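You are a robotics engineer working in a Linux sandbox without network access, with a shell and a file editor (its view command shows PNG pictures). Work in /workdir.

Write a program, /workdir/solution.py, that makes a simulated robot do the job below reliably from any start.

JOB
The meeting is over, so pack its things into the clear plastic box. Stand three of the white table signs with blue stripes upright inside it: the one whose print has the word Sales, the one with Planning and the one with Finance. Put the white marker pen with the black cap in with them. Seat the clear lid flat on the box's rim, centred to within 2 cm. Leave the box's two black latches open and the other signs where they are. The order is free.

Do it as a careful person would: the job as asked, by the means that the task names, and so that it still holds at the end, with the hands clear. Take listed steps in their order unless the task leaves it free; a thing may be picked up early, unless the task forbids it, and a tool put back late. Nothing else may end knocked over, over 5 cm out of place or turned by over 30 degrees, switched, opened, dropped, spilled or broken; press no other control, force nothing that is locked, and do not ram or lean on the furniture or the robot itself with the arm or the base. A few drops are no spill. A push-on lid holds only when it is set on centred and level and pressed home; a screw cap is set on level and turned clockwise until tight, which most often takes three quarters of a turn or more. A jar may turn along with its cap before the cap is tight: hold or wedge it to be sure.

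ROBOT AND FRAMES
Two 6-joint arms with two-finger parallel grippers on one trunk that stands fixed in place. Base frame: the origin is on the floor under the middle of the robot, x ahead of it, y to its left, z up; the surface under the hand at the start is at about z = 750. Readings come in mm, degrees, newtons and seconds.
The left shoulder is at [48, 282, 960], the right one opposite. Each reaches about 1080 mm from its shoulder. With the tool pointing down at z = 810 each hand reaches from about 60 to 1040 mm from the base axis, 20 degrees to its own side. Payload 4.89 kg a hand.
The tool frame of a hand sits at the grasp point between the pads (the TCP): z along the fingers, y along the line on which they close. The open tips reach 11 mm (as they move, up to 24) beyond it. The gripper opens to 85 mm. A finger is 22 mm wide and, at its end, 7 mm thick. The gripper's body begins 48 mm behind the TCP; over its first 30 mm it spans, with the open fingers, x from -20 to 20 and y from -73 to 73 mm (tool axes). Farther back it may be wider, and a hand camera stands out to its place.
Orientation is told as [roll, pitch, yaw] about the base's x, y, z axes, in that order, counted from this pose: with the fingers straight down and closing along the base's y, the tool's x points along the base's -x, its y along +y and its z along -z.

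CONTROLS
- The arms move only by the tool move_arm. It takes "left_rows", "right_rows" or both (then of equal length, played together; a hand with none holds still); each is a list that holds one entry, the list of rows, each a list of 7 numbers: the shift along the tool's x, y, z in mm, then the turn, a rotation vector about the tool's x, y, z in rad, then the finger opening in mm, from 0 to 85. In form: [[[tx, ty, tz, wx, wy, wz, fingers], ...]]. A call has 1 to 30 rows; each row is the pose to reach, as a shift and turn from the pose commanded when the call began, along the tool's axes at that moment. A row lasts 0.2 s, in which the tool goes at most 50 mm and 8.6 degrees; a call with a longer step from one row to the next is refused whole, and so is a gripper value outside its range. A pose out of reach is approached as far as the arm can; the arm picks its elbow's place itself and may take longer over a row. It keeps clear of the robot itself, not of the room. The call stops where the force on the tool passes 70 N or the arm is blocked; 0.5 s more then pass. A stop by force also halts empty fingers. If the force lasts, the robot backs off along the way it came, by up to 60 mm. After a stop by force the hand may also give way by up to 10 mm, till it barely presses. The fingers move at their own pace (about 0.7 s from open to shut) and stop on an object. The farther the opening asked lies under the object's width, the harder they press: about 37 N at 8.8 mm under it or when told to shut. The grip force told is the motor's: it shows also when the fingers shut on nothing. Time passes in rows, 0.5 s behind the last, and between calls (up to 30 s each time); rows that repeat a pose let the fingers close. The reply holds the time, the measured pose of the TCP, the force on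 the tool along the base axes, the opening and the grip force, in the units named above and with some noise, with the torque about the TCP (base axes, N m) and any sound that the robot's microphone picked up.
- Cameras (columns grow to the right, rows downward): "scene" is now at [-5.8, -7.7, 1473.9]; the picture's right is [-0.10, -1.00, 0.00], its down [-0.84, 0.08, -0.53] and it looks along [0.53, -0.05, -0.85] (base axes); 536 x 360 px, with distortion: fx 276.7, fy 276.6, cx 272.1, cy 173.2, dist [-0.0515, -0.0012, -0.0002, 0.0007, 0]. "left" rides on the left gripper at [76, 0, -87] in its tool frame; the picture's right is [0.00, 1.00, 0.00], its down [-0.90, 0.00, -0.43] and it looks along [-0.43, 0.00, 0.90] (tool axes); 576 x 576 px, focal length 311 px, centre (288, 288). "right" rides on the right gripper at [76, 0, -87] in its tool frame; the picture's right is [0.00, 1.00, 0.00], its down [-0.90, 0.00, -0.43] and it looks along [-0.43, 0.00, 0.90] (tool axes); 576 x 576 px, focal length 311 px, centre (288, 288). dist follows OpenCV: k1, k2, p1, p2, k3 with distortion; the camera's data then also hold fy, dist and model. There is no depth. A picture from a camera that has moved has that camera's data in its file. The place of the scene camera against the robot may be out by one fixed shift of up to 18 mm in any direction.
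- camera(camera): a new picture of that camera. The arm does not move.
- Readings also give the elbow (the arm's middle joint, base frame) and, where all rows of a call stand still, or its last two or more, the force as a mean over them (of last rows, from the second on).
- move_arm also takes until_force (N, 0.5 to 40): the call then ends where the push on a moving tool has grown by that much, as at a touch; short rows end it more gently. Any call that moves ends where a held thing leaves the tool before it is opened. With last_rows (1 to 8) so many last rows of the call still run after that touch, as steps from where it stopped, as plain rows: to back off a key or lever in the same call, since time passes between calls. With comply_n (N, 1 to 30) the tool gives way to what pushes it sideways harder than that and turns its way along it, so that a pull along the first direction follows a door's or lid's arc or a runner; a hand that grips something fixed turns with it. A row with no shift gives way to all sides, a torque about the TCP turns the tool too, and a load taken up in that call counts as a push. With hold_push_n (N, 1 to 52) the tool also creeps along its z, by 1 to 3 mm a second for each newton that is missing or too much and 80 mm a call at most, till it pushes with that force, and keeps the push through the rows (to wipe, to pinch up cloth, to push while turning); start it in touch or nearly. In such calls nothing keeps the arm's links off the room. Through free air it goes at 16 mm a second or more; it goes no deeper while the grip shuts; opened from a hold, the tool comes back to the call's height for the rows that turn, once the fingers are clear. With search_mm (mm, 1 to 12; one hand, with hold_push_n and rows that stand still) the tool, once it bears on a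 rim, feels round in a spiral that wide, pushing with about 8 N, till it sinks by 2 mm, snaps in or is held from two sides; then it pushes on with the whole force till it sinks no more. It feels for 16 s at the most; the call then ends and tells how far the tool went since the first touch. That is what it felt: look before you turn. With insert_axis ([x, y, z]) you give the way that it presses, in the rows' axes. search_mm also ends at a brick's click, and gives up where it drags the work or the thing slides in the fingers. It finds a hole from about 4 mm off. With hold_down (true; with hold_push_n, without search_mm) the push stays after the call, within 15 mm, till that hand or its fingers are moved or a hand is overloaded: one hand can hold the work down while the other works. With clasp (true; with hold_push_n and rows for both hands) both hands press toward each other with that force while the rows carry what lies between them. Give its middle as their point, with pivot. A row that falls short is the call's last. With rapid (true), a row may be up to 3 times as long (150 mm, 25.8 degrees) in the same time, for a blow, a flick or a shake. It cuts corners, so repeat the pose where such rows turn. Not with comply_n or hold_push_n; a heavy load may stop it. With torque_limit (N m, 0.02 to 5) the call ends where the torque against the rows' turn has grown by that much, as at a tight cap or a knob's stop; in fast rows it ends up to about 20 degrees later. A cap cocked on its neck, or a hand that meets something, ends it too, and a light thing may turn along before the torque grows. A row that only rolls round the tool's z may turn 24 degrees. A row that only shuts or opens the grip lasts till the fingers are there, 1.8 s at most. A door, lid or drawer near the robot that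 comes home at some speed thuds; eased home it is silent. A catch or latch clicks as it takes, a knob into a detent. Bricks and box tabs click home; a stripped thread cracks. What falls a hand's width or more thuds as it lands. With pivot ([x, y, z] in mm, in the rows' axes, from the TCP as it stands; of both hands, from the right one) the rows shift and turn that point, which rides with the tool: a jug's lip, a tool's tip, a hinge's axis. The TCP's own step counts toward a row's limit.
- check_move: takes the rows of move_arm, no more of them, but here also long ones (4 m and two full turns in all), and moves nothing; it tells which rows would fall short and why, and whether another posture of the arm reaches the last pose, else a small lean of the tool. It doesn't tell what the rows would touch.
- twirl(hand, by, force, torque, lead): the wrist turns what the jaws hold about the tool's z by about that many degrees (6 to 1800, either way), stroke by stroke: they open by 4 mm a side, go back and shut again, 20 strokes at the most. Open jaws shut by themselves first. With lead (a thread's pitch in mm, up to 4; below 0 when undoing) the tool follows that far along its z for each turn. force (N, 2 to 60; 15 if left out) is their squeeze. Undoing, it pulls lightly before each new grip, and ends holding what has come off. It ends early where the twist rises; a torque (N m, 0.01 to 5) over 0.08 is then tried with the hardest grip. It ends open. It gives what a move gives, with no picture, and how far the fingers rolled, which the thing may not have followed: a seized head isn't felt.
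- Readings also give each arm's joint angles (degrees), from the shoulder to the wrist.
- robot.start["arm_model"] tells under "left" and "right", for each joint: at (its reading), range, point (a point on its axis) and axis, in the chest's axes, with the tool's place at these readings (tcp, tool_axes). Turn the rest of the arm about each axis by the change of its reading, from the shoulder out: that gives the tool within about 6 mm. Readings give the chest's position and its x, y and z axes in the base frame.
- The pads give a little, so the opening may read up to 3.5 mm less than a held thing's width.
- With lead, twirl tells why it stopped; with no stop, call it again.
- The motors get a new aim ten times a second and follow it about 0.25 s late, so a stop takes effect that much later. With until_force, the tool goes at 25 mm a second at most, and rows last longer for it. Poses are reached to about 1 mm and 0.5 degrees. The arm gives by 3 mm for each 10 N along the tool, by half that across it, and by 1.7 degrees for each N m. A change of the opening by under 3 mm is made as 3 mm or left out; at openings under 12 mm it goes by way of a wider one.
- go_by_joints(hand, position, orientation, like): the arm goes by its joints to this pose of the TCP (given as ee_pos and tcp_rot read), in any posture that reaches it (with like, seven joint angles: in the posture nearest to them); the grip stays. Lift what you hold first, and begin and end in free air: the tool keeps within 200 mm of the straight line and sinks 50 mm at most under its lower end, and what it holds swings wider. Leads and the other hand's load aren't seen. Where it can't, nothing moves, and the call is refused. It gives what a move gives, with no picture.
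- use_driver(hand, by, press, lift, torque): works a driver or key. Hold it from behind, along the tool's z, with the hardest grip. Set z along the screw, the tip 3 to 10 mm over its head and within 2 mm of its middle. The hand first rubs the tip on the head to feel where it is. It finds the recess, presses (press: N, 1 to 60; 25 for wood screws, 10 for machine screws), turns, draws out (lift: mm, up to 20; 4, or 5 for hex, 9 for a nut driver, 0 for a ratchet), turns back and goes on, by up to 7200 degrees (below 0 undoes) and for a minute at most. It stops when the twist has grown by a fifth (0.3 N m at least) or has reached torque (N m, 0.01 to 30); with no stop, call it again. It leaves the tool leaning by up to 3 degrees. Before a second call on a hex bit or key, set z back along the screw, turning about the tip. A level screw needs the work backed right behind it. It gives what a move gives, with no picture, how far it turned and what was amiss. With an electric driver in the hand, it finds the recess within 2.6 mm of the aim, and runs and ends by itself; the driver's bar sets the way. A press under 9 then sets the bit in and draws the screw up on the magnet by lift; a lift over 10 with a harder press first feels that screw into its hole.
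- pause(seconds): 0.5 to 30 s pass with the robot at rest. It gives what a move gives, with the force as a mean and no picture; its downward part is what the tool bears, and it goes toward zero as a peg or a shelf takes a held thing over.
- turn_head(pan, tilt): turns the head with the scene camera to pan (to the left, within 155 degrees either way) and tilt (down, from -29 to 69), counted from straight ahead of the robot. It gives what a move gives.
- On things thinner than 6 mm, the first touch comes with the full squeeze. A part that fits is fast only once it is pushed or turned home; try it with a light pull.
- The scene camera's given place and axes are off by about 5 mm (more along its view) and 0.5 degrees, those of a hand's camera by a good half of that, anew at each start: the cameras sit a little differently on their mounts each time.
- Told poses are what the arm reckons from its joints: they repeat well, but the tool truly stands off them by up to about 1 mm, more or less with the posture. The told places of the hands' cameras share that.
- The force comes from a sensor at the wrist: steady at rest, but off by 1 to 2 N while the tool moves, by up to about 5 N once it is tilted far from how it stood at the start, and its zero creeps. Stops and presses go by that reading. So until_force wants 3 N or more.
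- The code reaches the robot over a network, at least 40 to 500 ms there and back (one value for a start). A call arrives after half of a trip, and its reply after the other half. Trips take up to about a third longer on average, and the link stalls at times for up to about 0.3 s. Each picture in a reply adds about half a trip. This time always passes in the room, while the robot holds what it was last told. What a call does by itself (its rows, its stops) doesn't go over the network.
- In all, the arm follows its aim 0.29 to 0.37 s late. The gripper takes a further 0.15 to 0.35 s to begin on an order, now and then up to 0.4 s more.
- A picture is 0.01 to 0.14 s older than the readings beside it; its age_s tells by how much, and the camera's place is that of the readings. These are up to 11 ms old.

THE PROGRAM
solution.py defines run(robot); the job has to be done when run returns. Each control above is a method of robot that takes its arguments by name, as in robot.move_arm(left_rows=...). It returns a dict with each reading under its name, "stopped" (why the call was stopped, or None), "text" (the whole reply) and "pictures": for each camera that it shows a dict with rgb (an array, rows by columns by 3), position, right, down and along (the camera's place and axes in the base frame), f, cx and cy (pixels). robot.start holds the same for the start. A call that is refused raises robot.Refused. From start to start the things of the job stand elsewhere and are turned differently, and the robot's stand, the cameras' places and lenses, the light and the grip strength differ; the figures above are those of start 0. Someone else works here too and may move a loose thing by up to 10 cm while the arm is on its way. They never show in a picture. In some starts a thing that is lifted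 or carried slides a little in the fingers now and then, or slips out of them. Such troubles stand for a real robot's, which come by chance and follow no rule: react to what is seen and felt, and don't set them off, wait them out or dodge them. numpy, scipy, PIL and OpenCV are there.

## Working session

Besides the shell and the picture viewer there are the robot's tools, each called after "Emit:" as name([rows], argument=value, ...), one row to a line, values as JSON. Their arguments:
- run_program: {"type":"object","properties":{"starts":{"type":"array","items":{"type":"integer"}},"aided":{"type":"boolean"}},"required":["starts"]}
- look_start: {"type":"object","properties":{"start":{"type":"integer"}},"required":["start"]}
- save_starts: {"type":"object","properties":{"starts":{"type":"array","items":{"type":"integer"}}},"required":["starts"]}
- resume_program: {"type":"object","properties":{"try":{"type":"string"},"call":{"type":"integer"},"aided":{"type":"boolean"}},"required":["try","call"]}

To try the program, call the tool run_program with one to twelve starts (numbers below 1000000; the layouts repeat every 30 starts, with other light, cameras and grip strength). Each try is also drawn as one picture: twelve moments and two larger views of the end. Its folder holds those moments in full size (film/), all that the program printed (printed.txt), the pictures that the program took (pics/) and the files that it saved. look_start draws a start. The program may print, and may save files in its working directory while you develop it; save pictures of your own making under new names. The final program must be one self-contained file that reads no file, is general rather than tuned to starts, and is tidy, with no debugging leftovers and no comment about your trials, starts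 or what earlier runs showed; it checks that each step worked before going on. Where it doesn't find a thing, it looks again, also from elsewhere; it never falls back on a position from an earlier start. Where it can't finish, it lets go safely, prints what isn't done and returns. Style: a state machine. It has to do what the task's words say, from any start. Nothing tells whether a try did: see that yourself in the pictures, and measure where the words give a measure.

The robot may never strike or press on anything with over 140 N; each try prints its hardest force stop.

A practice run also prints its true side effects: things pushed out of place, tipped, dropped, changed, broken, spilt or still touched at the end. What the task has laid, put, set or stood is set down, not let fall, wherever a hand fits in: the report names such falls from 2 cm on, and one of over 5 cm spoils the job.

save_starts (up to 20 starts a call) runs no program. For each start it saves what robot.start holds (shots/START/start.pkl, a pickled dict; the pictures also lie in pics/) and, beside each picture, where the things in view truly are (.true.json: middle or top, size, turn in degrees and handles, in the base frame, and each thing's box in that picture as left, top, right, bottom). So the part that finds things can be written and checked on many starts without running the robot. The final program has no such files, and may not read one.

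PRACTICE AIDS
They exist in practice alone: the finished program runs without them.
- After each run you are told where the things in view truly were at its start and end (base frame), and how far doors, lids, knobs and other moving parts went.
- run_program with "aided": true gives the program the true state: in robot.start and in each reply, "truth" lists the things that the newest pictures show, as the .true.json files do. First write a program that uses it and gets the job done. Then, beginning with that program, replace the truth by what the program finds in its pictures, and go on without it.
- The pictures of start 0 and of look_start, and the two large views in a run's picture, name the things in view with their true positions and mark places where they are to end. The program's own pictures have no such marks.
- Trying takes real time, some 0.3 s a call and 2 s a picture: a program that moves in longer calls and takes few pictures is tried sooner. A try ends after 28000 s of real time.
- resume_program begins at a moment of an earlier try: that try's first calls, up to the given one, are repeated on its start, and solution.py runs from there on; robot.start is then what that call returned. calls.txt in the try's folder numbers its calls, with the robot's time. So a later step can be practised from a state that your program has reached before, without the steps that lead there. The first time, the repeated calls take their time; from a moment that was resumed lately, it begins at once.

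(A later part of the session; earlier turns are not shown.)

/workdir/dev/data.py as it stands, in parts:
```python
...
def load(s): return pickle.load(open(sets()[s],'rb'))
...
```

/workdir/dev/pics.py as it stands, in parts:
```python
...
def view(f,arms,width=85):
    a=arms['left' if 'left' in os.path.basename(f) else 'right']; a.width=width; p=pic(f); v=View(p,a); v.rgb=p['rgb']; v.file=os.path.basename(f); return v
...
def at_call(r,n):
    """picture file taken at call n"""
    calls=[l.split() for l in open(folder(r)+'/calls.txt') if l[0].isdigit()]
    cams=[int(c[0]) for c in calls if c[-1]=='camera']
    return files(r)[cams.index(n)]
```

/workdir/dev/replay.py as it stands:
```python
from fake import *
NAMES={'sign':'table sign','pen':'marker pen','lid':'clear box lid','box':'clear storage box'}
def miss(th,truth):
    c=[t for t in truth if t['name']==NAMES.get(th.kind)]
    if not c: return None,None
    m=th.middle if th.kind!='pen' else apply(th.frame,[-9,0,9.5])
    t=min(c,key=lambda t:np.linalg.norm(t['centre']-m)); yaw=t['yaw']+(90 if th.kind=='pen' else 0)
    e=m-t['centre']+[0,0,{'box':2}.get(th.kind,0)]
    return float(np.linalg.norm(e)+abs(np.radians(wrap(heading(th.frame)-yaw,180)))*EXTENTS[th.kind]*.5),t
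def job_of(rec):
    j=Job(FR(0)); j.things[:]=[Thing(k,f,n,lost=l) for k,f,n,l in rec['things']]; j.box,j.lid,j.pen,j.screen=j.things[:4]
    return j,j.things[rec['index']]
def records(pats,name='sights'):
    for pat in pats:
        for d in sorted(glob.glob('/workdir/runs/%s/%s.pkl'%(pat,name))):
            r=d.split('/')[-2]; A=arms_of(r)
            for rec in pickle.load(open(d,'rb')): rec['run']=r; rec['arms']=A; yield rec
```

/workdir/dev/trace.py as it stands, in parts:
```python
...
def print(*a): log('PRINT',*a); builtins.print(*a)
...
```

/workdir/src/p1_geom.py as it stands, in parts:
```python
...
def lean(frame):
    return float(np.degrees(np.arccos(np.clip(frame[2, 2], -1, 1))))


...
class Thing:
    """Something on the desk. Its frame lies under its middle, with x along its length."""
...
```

```bash
cd /workdir && python dev/odd.py '034_start5' '034_start6' '034_start7' | cut -c1-165 | grep -v "^SURVEY\|sight.* ok" | awk '!(/did not close/ && n++>1)' | head -90
```

```text
== 034_start5
#93 move_arm [558.5, 61.4, 1027.0] w 16.0 F [0.7, -0.8, 0.5]  {'heard': 'thud'}
DROP Sales d -20 [558.0, 61.0, 1027.0]
PRINT Setback: the Sales slipped out of the fingers
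#96-105 t231 SEARCH Sales (580 -214 785 h-40 l102.6) sure=0 lost=0 done=0 err [-16.8, 15.2, -4.4] yaw-1.3 truetilt 105
#111-114 t246 INSPECT Sales (599 -232 785 h-40 l102.6) sure=1 lost=0 done=0 err [2.1, -3.0, -4.4] yaw-1.4 truetilt 105
DROP Planning d -27 [521.0, 52.0, 1027.0]
PRINT Setback: the Planning slipped out of the fingers
#130-141 t302 SEARCH Planning (507 -160 798 h-96 l34.7) sure=0 lost=0 done=0 err [-26.6, 16.0, 29.5] yaw+49.8 truetilt 81
#147-150 t335 INSPECT Planning (527 -147 815 h18 l32.5) sure=1 lost=0 done=0 err [23.4, 68.7, 48.6] yaw-15.6 truetilt 81
#162 move_arm [366.0, 184.2, 1026.9] w 16.0 F [-0.2, -1.2, -0.2]  {'heard': 'thud'}
DROP Finance d 40 [366.0, 184.0, 1027.0]
PRINT Setback: the Finance slipped out of the fingers
#165-174 t382 SEARCH Finance (266 156 774 h-90 l103.0) sure=0 lost=0 done=0 err [3.2, -0.5, 6.3] yaw-0.1 truetilt 110
#180-183 t417 INSPECT Finance (273 150 794 h-87 l111.3) sure=1 lost=0 done=0 err [12.0, -11.1, 18.2] yaw+2.7 truetilt 110
sight #188 Sales NO str -0.19 share 1.00 moved 0.0 leg 0.66 [0.52 0.44 0.4 ]
#183-191 t434 INSPECT Sales (599 -244 788 h-38 l95.9) sure=1 lost=0 done=0 err [4.6, -2.0, 1.2] yaw+0.3 truetilt 102
#191-191 t434 PLAN Sales ('right', [592.0, -246.0, 822.0, -6.0, 9.0, 142.0], 'foot', 'DESK', '(542 -578 750 h150 l0.0)', 2) ->APPROACH
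PRINT Setback: the fingers met something before they were round the Sales
#204-207 t478 INSPECT Planning (525 -166 768 h-134 l24.0) sure=1 lost=0 done=0 err [0.7, 11.9, 6.7] yaw+16.2 truetilt 81
sight #212 Planning NO str 0.05 share 0.80 moved 0.0 leg 0.34 [0.33 0.16 0.16]
sight #215 Finance NO str 0.19 share 1.00 moved 0.0 leg 0.67 [0.64 0.69 0.58]
#212-219 t508 INSPECT Finance (160 158 794 h90 l111.3) sure=1 lost=0 done=0 err [-0.7, 2.9, 18.2] yaw+0.5 truetilt 110
#219-219 t508 PLAN Finance ('left', [175.0, 155.0, 826.0, 21.0, -5.0, 90.0], 'foot', 'DESK', '(393 502 750 h-150 l0.0)', 4) ->APPROACH
#224-229 t532 INSPECT Sales (599 -237 801 h-39 l103.0) sure=1 lost=0 done=0 err [4.6, 8.1, 8.2] yaw-1.1 truetilt 102
#229-229 t532 PLAN Sales ('right', [590.0, -242.0, 835.0, 13.0, -6.0, -39.0], 'foot', 'DESK', '(542 -578 750 h150 l0.0)', 4) ->APPROACH
sight #235 Planning NO str -0.09 share 1.00 moved 0.0 leg 0.65 [0.39 0.35 0.36]
sight #238 Planning NO str -0.01 share 1.00 moved 0.0 leg 0.35 [0.32 0.07 0.06]
#232-238 t552 INSPECT Planning (525 -166 768 h-134 l24.0) sure=1 lost=1 done=0 err [0.7, 11.9, 6.7] yaw+16.2 truetilt 81
#238-247 t568 SEARCH Planning (535 -150 783 h30 l26.2) sure=0 lost=0 done=0 err [18.0, 29.9, 20.9] yaw+0.3 truetilt 81
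sight #250 Planning NO str 0.07 share 1.00 moved 0.0 leg 0.70 [0.28 0.12 0.12]
sight #253 Planning NO str -0.12 share 1.00 moved 0.0 leg 0.27 [0.5  0.34 0.34]
#247-253 t596 INSPECT Planning (535 -150 783 h30 l26.2) sure=0 lost=1 done=0 err [18.0, 29.9, 20.9] yaw+0.3 truetilt 81
#253-263 t616 SEARCH Planning (615 -210 819 h-134 l95.0) sure=0 lost=0 done=0 err [46.4, 27.3, 4.3] yaw+16.4 truetilt 81
#263-266 t644 INSPECT Planning (526 -156 819 h53 l95.0) sure=1 lost=0 done=0 err [35.0, 7.4, 4.3] yaw+23.4 truetilt 81
#266-272 t660 INSPECT Finance (160 132 810 h96 l112.7) sure=1 lost=0 done=0 err [-2.7, -15.3, 33.4] yaw+6.3 truetilt 110
#272-272 t660 PLAN Finance ('left', [176.0, 128.0, 841.0, 23.0, -11.0, 96.0], 'foot', 'DESK', '(393 502 750 h-150 l0.0)', 4) ->APPROACH
sight #275 Finance NO str -0.05 share 0.95 moved 0.0 leg 1.08 [0.45 0.22 0.16]
#275-280 t679 INSPECT Sales (588 -252 801 h-37 l103.0) sure=1 lost=0 done=0 err [-5.6, -8.0, 8.2] yaw+1.1 truetilt 102
#280-280 t679 PLAN Sales ('right', [606.0, -278.0, 841.0, 13.0, 9.0, -33.0], 'foot', 'DESK', '(442 -578 750 h150 l0.0)', 4) ->APPROACH
#283-288 t696 INSPECT Finance (160 131 810 h97 l112.7) sure=1 lost=0 done=0 err [-2.2, -16.7, 33.4] yaw+6.6 truetilt 110
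#288-288 t696 PLAN Finance ('left', [177.0, 127.0, 841.0, 23.0, -11.0, 97.0], 'foot', 'DESK', '(393 502 750 h-150 l0.0)', 4) ->APPROACH
PRINT Setback: the fingers did not close on the Finance
#300-305 t735 INSPECT Sales (595 -247 793 h-39 l102.8) sure=1 lost=0 done=0 err [-0.0, -1.9, -0.3] yaw-1.4 truetilt 102
#305-305 t735 PLAN Sales ('right', [611.0, -273.0, 833.0, 13.0, 6.0, -36.0], 'foot', 'DESK', '(442 -578 750 h150 l0.0)', 4) ->APPROACH
sight #326 Planning NO str -0.04 share 1.00 moved 0.0 leg 0.70 [0.33 0.13 0.11]
#323-329 t799 INSPECT Planning (415 -260 819 h164 l95.0) sure=1 lost=0 done=0 err [-36.3, -23.9, 44.3] yaw-21.5 truetilt 103
#333-338 t823 INSPECT Finance (161 131 810 h97 l112.7) sure=1 lost=0 done=0 err [-2.1, -16.7, 33.4] yaw+6.6 truetilt 110
#338-338 t823 PLAN Finance ('left', [177.0, 127.0, 841.0, -23.0, 11.0, -83.0], 'foot', 'DESK', '(393 502 750 h180 l0.0)', 4) ->APPROACH
sight #341 Finance NO str -0.03 share 0.96 moved 0.0 leg 1.08 [0.5  0.33 0.33]
PRINT Setback: the fingers did not close on the Finance
#378-383 t930 INSPECT Planning (416 -260 819 h159 l95.0) sure=1 lost=0 done=0 err [-30.7, -25.3, 44.3] yaw-27.0 truetilt 103
sight #386 Planning NO str 0.06 share 1.00 moved 0.0 leg 0.31 [0.46 0.3  0.33]
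#386-391 t950 INSPECT Finance (161 130 810 h97 l112.7) sure=1 lost=0 done=0 err [-1.8, -17.5, 33.4] yaw+6.5 truetilt 110
#391-391 t950 PLAN Finance ('left', [180.0, 96.0, 836.0, 23.0, -11.0, 97.0], 'foot', 'DESK', '(393 502 750 h-150 l0.0)', 4) ->APPROACH
sight #394 Finance NO str 0.00 share 0.83 moved 0.0 leg 1.00 [0.47 0.35 0.22]
#403-406 t985 INSPECT Planning (438 -249 801 h177 l97.6) sure=1 lost=0 done=0 err [-25.2, -10.1, 23.6] yaw-8.7 truetilt 103
#406-406 t985 PLAN Planning ('right', [426.0, -241.0, 833.0, -8.0, -22.0, -3.0], 'foot', 'DESK', '(492 -518 750 h180 l0.0)', 2) ->APPROACH
#411-416 t1009 INSPECT Finance (160 130 810 h97 l112.7) sure=1 lost=0 done=0 err [-2.2, -16.2, 33.4] yaw+6.6 truetilt 110
#416-416 t1009 PLAN Finance ('left', [173.0, 155.0, 847.0, 23.0, -11.0, 97.0], 'foot', 'DESK', '(393 502 750 h-150 l0.0)', 4) ->APPROACH
sight #419 Finance NO str -0.10 share 0.98 moved 0.0 leg 1.14 [0.46 0.25 0.29]
#431-436 t1051 INSPECT Planning (466 -135 780 h5 l103.0) sure=1 lost=0 done=0 err [2.1, -0.7, -2.5] yaw-1.1 truetilt 103
#436-436 t1051 PLAN Planning ('right', [467.0, -145.0, 814.0, 13.0, -1.0, 5.0], 'foot', 'DESK', '(492 -578 750 h150 l0.0)', 2) ->APPROACH
#454-459 t1112 INSPECT Finance (161 130 810 h97 l112.7) sure=1 lost=0 done=0 err [-2.1, -16.2, 33.4] yaw+6.6 truetilt 110
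#459-459 t1112 PLAN Finance ('left', [180.0, 97.0, 836.0, -23.0, 11.0, -83.0], 'foot', 'DESK', '(393 502 750 h180 l0.0)', 4) ->APPROACH
sight #462 Finance NO str -0.03 share 1.00 moved 0.0 leg 1.15 [0.5  0.32 0.29]
#499-502 t1214 INSPECT Finance (160 129 810 h96 l112.7) sure=1 lost=0 done=0 err [-2.2, -17.2, 33.4] yaw+6.5 truetilt 110
#502-502 t1214 PLAN Finance ('left', [173.0, 154.0, 847.0, -23.0, 11.0, -84.0], 'foot', 'DESK', '(393 502 750 h180 l0.0)', 4) ->APPROACH
sight #505 Finance NO str -0.05 share 0.87 moved 0.0 leg 1.01 [0.48 0.21 0.27]
#520-523 t1260 INSPECT Finance (160 134 810 h96 l112.7) sure=1 lost=0 done=0 err [-2.2, -13.1, 33.4] yaw+6.0 truetilt 110
#523-523 t1260 PLAN Finance ('left', [170.0, 188.0, 853.0, 23.0, -11.0, 96.0], 'foot', 'DESK', '(393 502 750 h-150 l0.0)', 4) ->APPROACH
sight #526 Finance NO str -0.09 share 0.94 moved 0.0 leg 1.19 [0.45 0.26 0.23]
#541-544 t1305 INSPECT Finance (160 137 810 h95 l112.7) sure=1 lost=0 done=0 err [-2.0, -10.9, 33.4] yaw+5.3 truetilt 110
#544-544 t1305 PLAN Finance ('left', [178.0, 127.0, 842.0, 25.0, -25.0, 89.0], 'foot', 'DESK', '(393 502 750 h-150 l0.0)', 4) ->APPROACH
sight #547 Finance NO str -0.12 share 0.99 moved 0.0 leg 0.94 [0.48 0.34 0.27]
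#562-565 t1350 INSPECT Finance (160 136 810 h95 l112.7) sure=1 lost=0 done=0 err [-2.1, -11.0, 33.4] yaw+5.3 truetilt 110
#565-565 t1350 PLAN Finance ('left', [184.0, 54.0, 826.0, 23.0, -11.0, 95.0], 'foot', 'DESK', '(393 502 750 h-150 l0.0)', 4) ->APPROACH
sight #568 Finance NO str 0.05 share 0.73 moved 0.0 leg 0.86 [0.52 0.52 0.39]
PRINT Not done: the Finance sign is not standing in the box; the lid is not seated on the box.
== 034_start6
#67 move_arm [559.0, 255.3, 960.1] w 31.2 F [0.1, -0.1, 0.0]  {'heard': 'thud, thud'}
DROP pen d -45 [559.0, 255.0, 960.0]
PRINT Setback: the pen slipped out of the fingers
#70-79 t145 SEARCH pen (559 252 935 h-3 l7.7) sure=0 lost=1 done=0 err [159.9, -464.1, 184.4] yaw-31.3 truetilt 90
#79-88 t159 SEARCH pen (559 252 935 h-3 l7.7) sure=0 lost=1 done=0 err [159.9, -464.1, 184.4] yaw-31.3 truetilt 90
#88-97 t173 SEARCH pen (559 252 935 h-3 l7.7) sure=0 lost=1 done=0 err [159.9, -464.1, 184.4] yaw-31.3 truetilt 90
#97-126 t217 SURVEY box(627 129 84 ) lid(479 -311 8 ) pen(399 723 26 ) screen(837 -28 90 ) Sales(775 -339 72 ) Finance(335 204 170 ) Planning(329 -632 142 ) other si
DROP Sales d 6 [671.0, -76.0, 1038.0]
PRINT Setback: the Sales slipped out of the fingers
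#173-184 t338 SEARCH Sales (782 -138 847 h-40 l96.0) sure=0 lost=0 done=0 err [-0.4, -2.2, -1.2] yaw-0.4 truetilt 96
```

```bash
cd /workdir && grep -n "" runs/034_start4/log.txt | sed -n '/#184-187/,/#263-272/p' | cut -c1-420 | head -50; sed -n '228,240p' runs/034_start4/calls.txt
```

```text
75:#184-187 t404 cpu1.1 INSPECT Planning (555 211 754 h77 l0.0) sure=1 lost=0 done=0 err [-1.1, -1.5, -0.5] yaw-0.6 truetilt 0 
76:#187-187 t404 cpu1.9 PLAN Planning ('left', [555.0, 211.0, 846.0, 0.0, -0.0, 77.0], '', 'box', '(608 148 754 h109 l0.0)', 2) ->APPROACH
77:    sight #192 Planning ok str 0.48 share 0.84 moved 0.8 leg 0.35 [0.73 0.81 0.65] 
78:      #194 move_arm [555.0, 212.4, 932.2] w 34.7 F [0.7, 0.1, 1.9] stopped in row 9 (left hand): the force on the tool changed by as much 
79:#187-194 t423 APPROACH Planning -> setback
80:PRINT Setback: the fingers met something before they were round the Planning
81:#194-195 t424 cpu0.0 RECOVER  
82:    sight #198 box ok str 0.77 share 0.97 moved 0.9  
83:#195-198 t428 cpu0.9 INSPECT box (537 161 750 h109 l0.0) sure=1 lost=0 done=0 err [-0.0, -0.6, -2.0] yaw-0.4 truetilt 0 
84:    sight #201 pen ok str 0.81 share 1.00 moved 1.1  
85:#198-201 t432 cpu0.8 INSPECT pen (472 260 754 h-156 l0.0) sure=1 lost=0 done=1 err [1.6, -1.0, -0.5] yaw-0.2 truetilt 90 
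86:    sight #204 Planning ok str 0.70 share 1.00 moved 1.4 leg 0.67 [0.73 0.96 0.65] 
87:#201-204 t436 cpu1.0 INSPECT Planning (556 212 754 h77 l0.0) sure=1 lost=0 done=0 err [-0.1, -1.4, -0.5] yaw-0.7 truetilt 0 
88:#204-204 t436 cpu1.3 PLAN Planning ('left', [556.0, 212.0, 846.0, 0.0, -0.0, -103.0], '', 'box', '(487 108 754 h109 l0.0)', 2) ->APPROACH
89:    sight #207 Planning ok str 0.39 share 0.85 moved 3.1 leg 0.35 [0.73 0.8  0.68] 
90:      #209 move_arm [555.5, 211.2, 905.7] w 33.5 F [-0.6, -0.2, 1.2] stopped in row 15 (left hand): the force on the tool changed by as muc 
91:#204-209 t451 APPROACH Planning -> setback
92:PRINT Setback: the fingers met something before they were round the Planning
93:#209-210 t453 cpu0.0 RECOVER  
94:    sight #213 box ok str 0.76 share 0.97 moved 0.8  
95:#210-213 t458 cpu0.8 INSPECT box (537 162 750 h109 l0.0) sure=1 lost=0 done=0 err [-0.0, -0.0, -2.0] yaw-0.4 truetilt 0 
96:    sight #216 pen ok str 0.81 share 1.00 moved 1.9  
97:#213-216 t462 cpu0.6 INSPECT pen (472 261 754 h-157 l0.0) sure=1 lost=0 done=1 err [1.2, -0.4, -0.5] yaw-1.2 truetilt 90 
98:    sight #219 Planning ok str 0.70 share 1.00 moved 2.1 leg 0.68 [0.72 0.94 0.62] 
99:#216-219 t465 cpu1.0 INSPECT Planning (556 213 754 h77 l0.0) sure=1 lost=0 done=0 err [0.6, 0.3, -0.5] yaw-0.0 truetilt 0 
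100:#219-219 t465 cpu1.9 PLAN Planning ('left', [562.0, 243.0, 846.0, 0.0, -0.0, 77.0], '', 'box', '(609 149 754 h109 l0.0)', 2) ->APPROACH
101:    sight #222 Planning ok str 0.56 share 0.97 moved 1.2 leg 0.36 [0.74 0.87 0.68] 
102:#219-224 t482 cpu0.8 APPROACH  ->TAKE
103:#224-226 t488 cpu0.0 TAKE  ->CARRY
104:   SHORT [ 599.  178. 1027.    0.    0.  109.] [ 600.  178. 1044.    0.   -0.  108.] [11.1, 13.3, 0.0, 89.5, 102.2, 90.2, 119.6] time_s: 494.6 left_ee_pos: [600.4, 177.8, 1044.4] left_tcp_rot: [0.4, -0.4, 108.5] left_ft_force: [1.1, 0.3, 37.4] left_mean force: [1.01, 0.05, 37.55] left_torque: [0.31, 0.79, -0.01] left_gripper_width: 4.3 left_gripper_force: 38.7 left_joint angles: [11.1, 13.3, 0.0, 89.5, 102.2, 90.
105:#226-229 t495 CARRY Planning -> setback
106:PRINT Setback: the left arm did not reach its pose
107:   SHORT [ 600.  178. 1074.    0.   -0.  108.] [ 599.  178. 1057.    0.    0.  108.] [11.0, 12.4, 0.0, 88.7, 101.0, 89.9, 119.5] time_s: 497.9 left_ee_pos: [599.2, 178.1, 1057.2] left_tcp_rot: [0.1, 0.0, 108.5] left_ft_force: [0.1, 0.0, -1.8] left_mean force: [0.0, 0.12, -1.25] left_torque: [0.02, 0.02, -0.01] left_gripper_width: 3.9 left_gripper_force: 38.9 left_joint angles: [11.0, 12.4, 0.0, 88.7, 101.0, 89.9,
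108:#229-231 t498 RECOVER Planning -> setback
109:PRINT Setback: the left arm did not reach its pose
110:#231-232 t500 cpu0.0 RECOVER  ->CARRY
111:#232-235 t508 cpu0.3 CARRY  ->SET_DOWN
112:      #237 move_arm [416.5, 467.2, 841.6] w 3.9 F [-0.5, 0.1, -1.2] stopped in row 19 (left hand): the force on the tool changed by as muc 
113:#235-239 t524 cpu0.0 SET_DOWN  
114:    sight #242 box ok str 0.81 share 1.00 moved 0.5  
115:#239-242 t528 cpu0.9 INSPECT box (537 162 750 h109 l0.0) sure=1 lost=0 done=0 err [-0.3, -0.4, -2.0] yaw-0.4 truetilt 0 
116:    sight #245 pen ok str 0.78 share 1.00 moved 1.1  
117:#242-245 t532 cpu0.7 INSPECT pen (473 261 754 h-157 l0.0) sure=1 lost=0 done=1 err [2.1, -0.3, -0.5] yaw-0.8 truetilt 90 
118:    sight #248 Planning ok str 0.66 share 1.00 moved 0.4 leg 0.68 [0.73 0.96 0.67] 
119:#245-248 t537 cpu1.2 INSPECT Planning (390 452 750 h-150 l0.0) sure=1 lost=0 done=0 err [0.4, 0.3, -0.5] yaw-0.0 truetilt 0 
120:    sight #251 Finance ok str 0.53 share 1.00 moved 1.7 leg 0.69 [0.71 0.64 0.94] 
121:#248-251 t541 cpu1.1 INSPECT Finance (261 202 750 h77 l0.0) sure=1 lost=0 done=0 err [-0.2, -0.4, -0.5] yaw+0.2 truetilt 0 
122:#251-251 t541 cpu1.6 PLAN Finance ('left', [261.0, 202.0, 842.0, 0.0, -0.0, 77.0], '', 'box', '(609 149 754 h109 l0.0)', 2) ->APPROACH
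123:    sight #254 Finance ok str 0.49 share 0.84 moved 1.5 leg 0.36 [0.69 0.69 0.79] 
124:#251-256 t556 cpu0.7 APPROACH  ->TAKE
228 492.8 s move_arm
229 494.6 s pause
230 496.2 s move_arm
231 497.9 s pause
232 499.6 s move_arm
233 500.1 s check_move
234 504.1 s move_arm
235 508.0 s move_arm
236 514.9 s move_arm
237 519.5 s move_arm
238 521.2 s move_arm
239 524.3 s move_arm
240 525.0 s check_move
```

```bash
cd /workdir && cat > dev/signdata.py <<'EOF'
from replay import *
def true_sign(rec):
    """the true sign that the record's subject is: the one not accounted for by the other known signs"""
    T=[t for t in rec['truth'] if t['name']=='table sign']; th=rec['things'][rec['index']]
    others=[Thing(k,f).middle for i,(k,f,n,l) in enumerate(rec['things']) if k=='sign' and not l and i!=rec['index']]
    T=[t for t in T if all(np.linalg.norm(o-t['centre'])>25 for o in others)]
    m=Thing('sign',th[1]).middle
    return sorted(T,key=lambda t:np.linalg.norm(m-t['centre']))
def cases(pats):
    out=[]
    for rec in records(pats,'reds'):
        if rec['things'][rec['index']][0]!='sign': continue
        rec['files']=[at_call(rec['run'],n) for _,_,n in rec['views']]; rec['cands']=true_sign(rec); out.append(rec)
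    return out
def views_of(rec): return [view(f,rec['arms']) for f in rec['files']]
def err(th,rec):
    if not rec['cands']: return 999,999
    t=min(rec['cands'],key=lambda t:np.linalg.norm(th.middle-t['centre'])); return np.linalg.norm(th.middle-t['centre']),lean(th.frame)-t['tilt']
if __name__=='__main__':
    C=cases(['034_start*']); pickle.dump(C,open('/tmp/signcases.pkl','wb'))
    ims=[]
    for i,c in enumerate(C):
        print(i,c['run'],c['n'],len(c['views']),c['things'][c['index']][2],[(t['centre'],t['tilt']) for t in c['cands']][:2])
EOF
./py dev/signdata.py
```

```text
0 034_start0 139 3 Sales [([755.0, -22.0, 863.0], 55)]
1 034_start0 180 3 Finance [([375.0, 286.0, 764.0], 103), ([755.0, -22.0, 863.0], 55)]
2 034_start0 294 3 Sales [([755.0, -22.0, 863.0], 55)]
3 034_start0 314 6 Sales [([755.0, -22.0, 863.0], 55)]
4 034_start1 137 3 Sales [([692.0, -76.0, 804.0], 0)]
5 034_start1 174 3 Planning [([547.0, -265.0, 779.0], 103)]
6 034_start1 211 3 Finance [([610.0, 209.0, 768.0], 103)]
7 034_start1 250 3 Finance [([481.0, 432.0, 764.0], 103)]
8 034_start1 672 3 Planning [([647.0, 172.0, 808.0], 0)]
9 034_start1 681 6 Planning [([647.0, 172.0, 808.0], 0)]
10 034_start4 137 3 Sales [([586.0, -23.0, 949.0], 0)]
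11 034_start4 175 3 Planning [([575.0, 145.0, 854.0], 90), ([556.0, 213.0, 808.0], 0)]
12 034_start4 272 3 Finance [([301.0, 152.0, 804.0], 0), ([579.0, 153.0, 854.0], 90)]
13 034_start4 305 3 Sales [([579.0, 153.0, 854.0], 90)]
14 034_start5 105 3 Sales [([563.0, -269.0, 778.0], 105)]
15 034_start5 141 3 Planning [([531.0, -206.0, 812.0], 81)]
16 034_start5 174 3 Finance [([211.0, 157.0, 756.0], 110), ([531.0, -206.0, 812.0], 81)]
17 034_start5 247 3 Planning [([532.0, -198.0, 810.0], 81)]
18 034_start5 263 6 Planning [([532.0, -198.0, 810.0], 81)]
19 034_start6 184 3 Sales [([755.0, -182.0, 843.0], 96)]
20 034_start6 248 3 Planning [([355.0, -186.0, 772.0], 94)]
21 034_start6 343 3 Sales [([755.0, -182.0, 843.0], 96)]
22 034_start7 133 3 Sales [([809.0, -124.0, 804.0], 0)]
23 034_start7 165 3 Planning [([601.0, -709.0, 804.0], 0)]
24 034_start7 194 3 Finance [([400.0, -7.0, 804.0], 0)]
25 034_start7 256 3 Planning [([714.0, -275.0, 776.0], 100)]
```

```bash
cd /workdir && cat > /tmp/t13.py <<'EOF'
from signdata import *
C=pickle.load(open('/tmp/signcases.pkl','rb'))
rows=[np.hstack([v.rgb[:420,:,::-1] for v in views_of(C[i])]) for i in (0,13,15,19)]
cv2.imwrite('/tmp/m.png',cv2.resize(np.vstack(rows),None,fx=.8,fy=.8,interpolation=cv2.INTER_AREA))
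EOF
./py /tmp/t13.py
```

```text
(no output)
```

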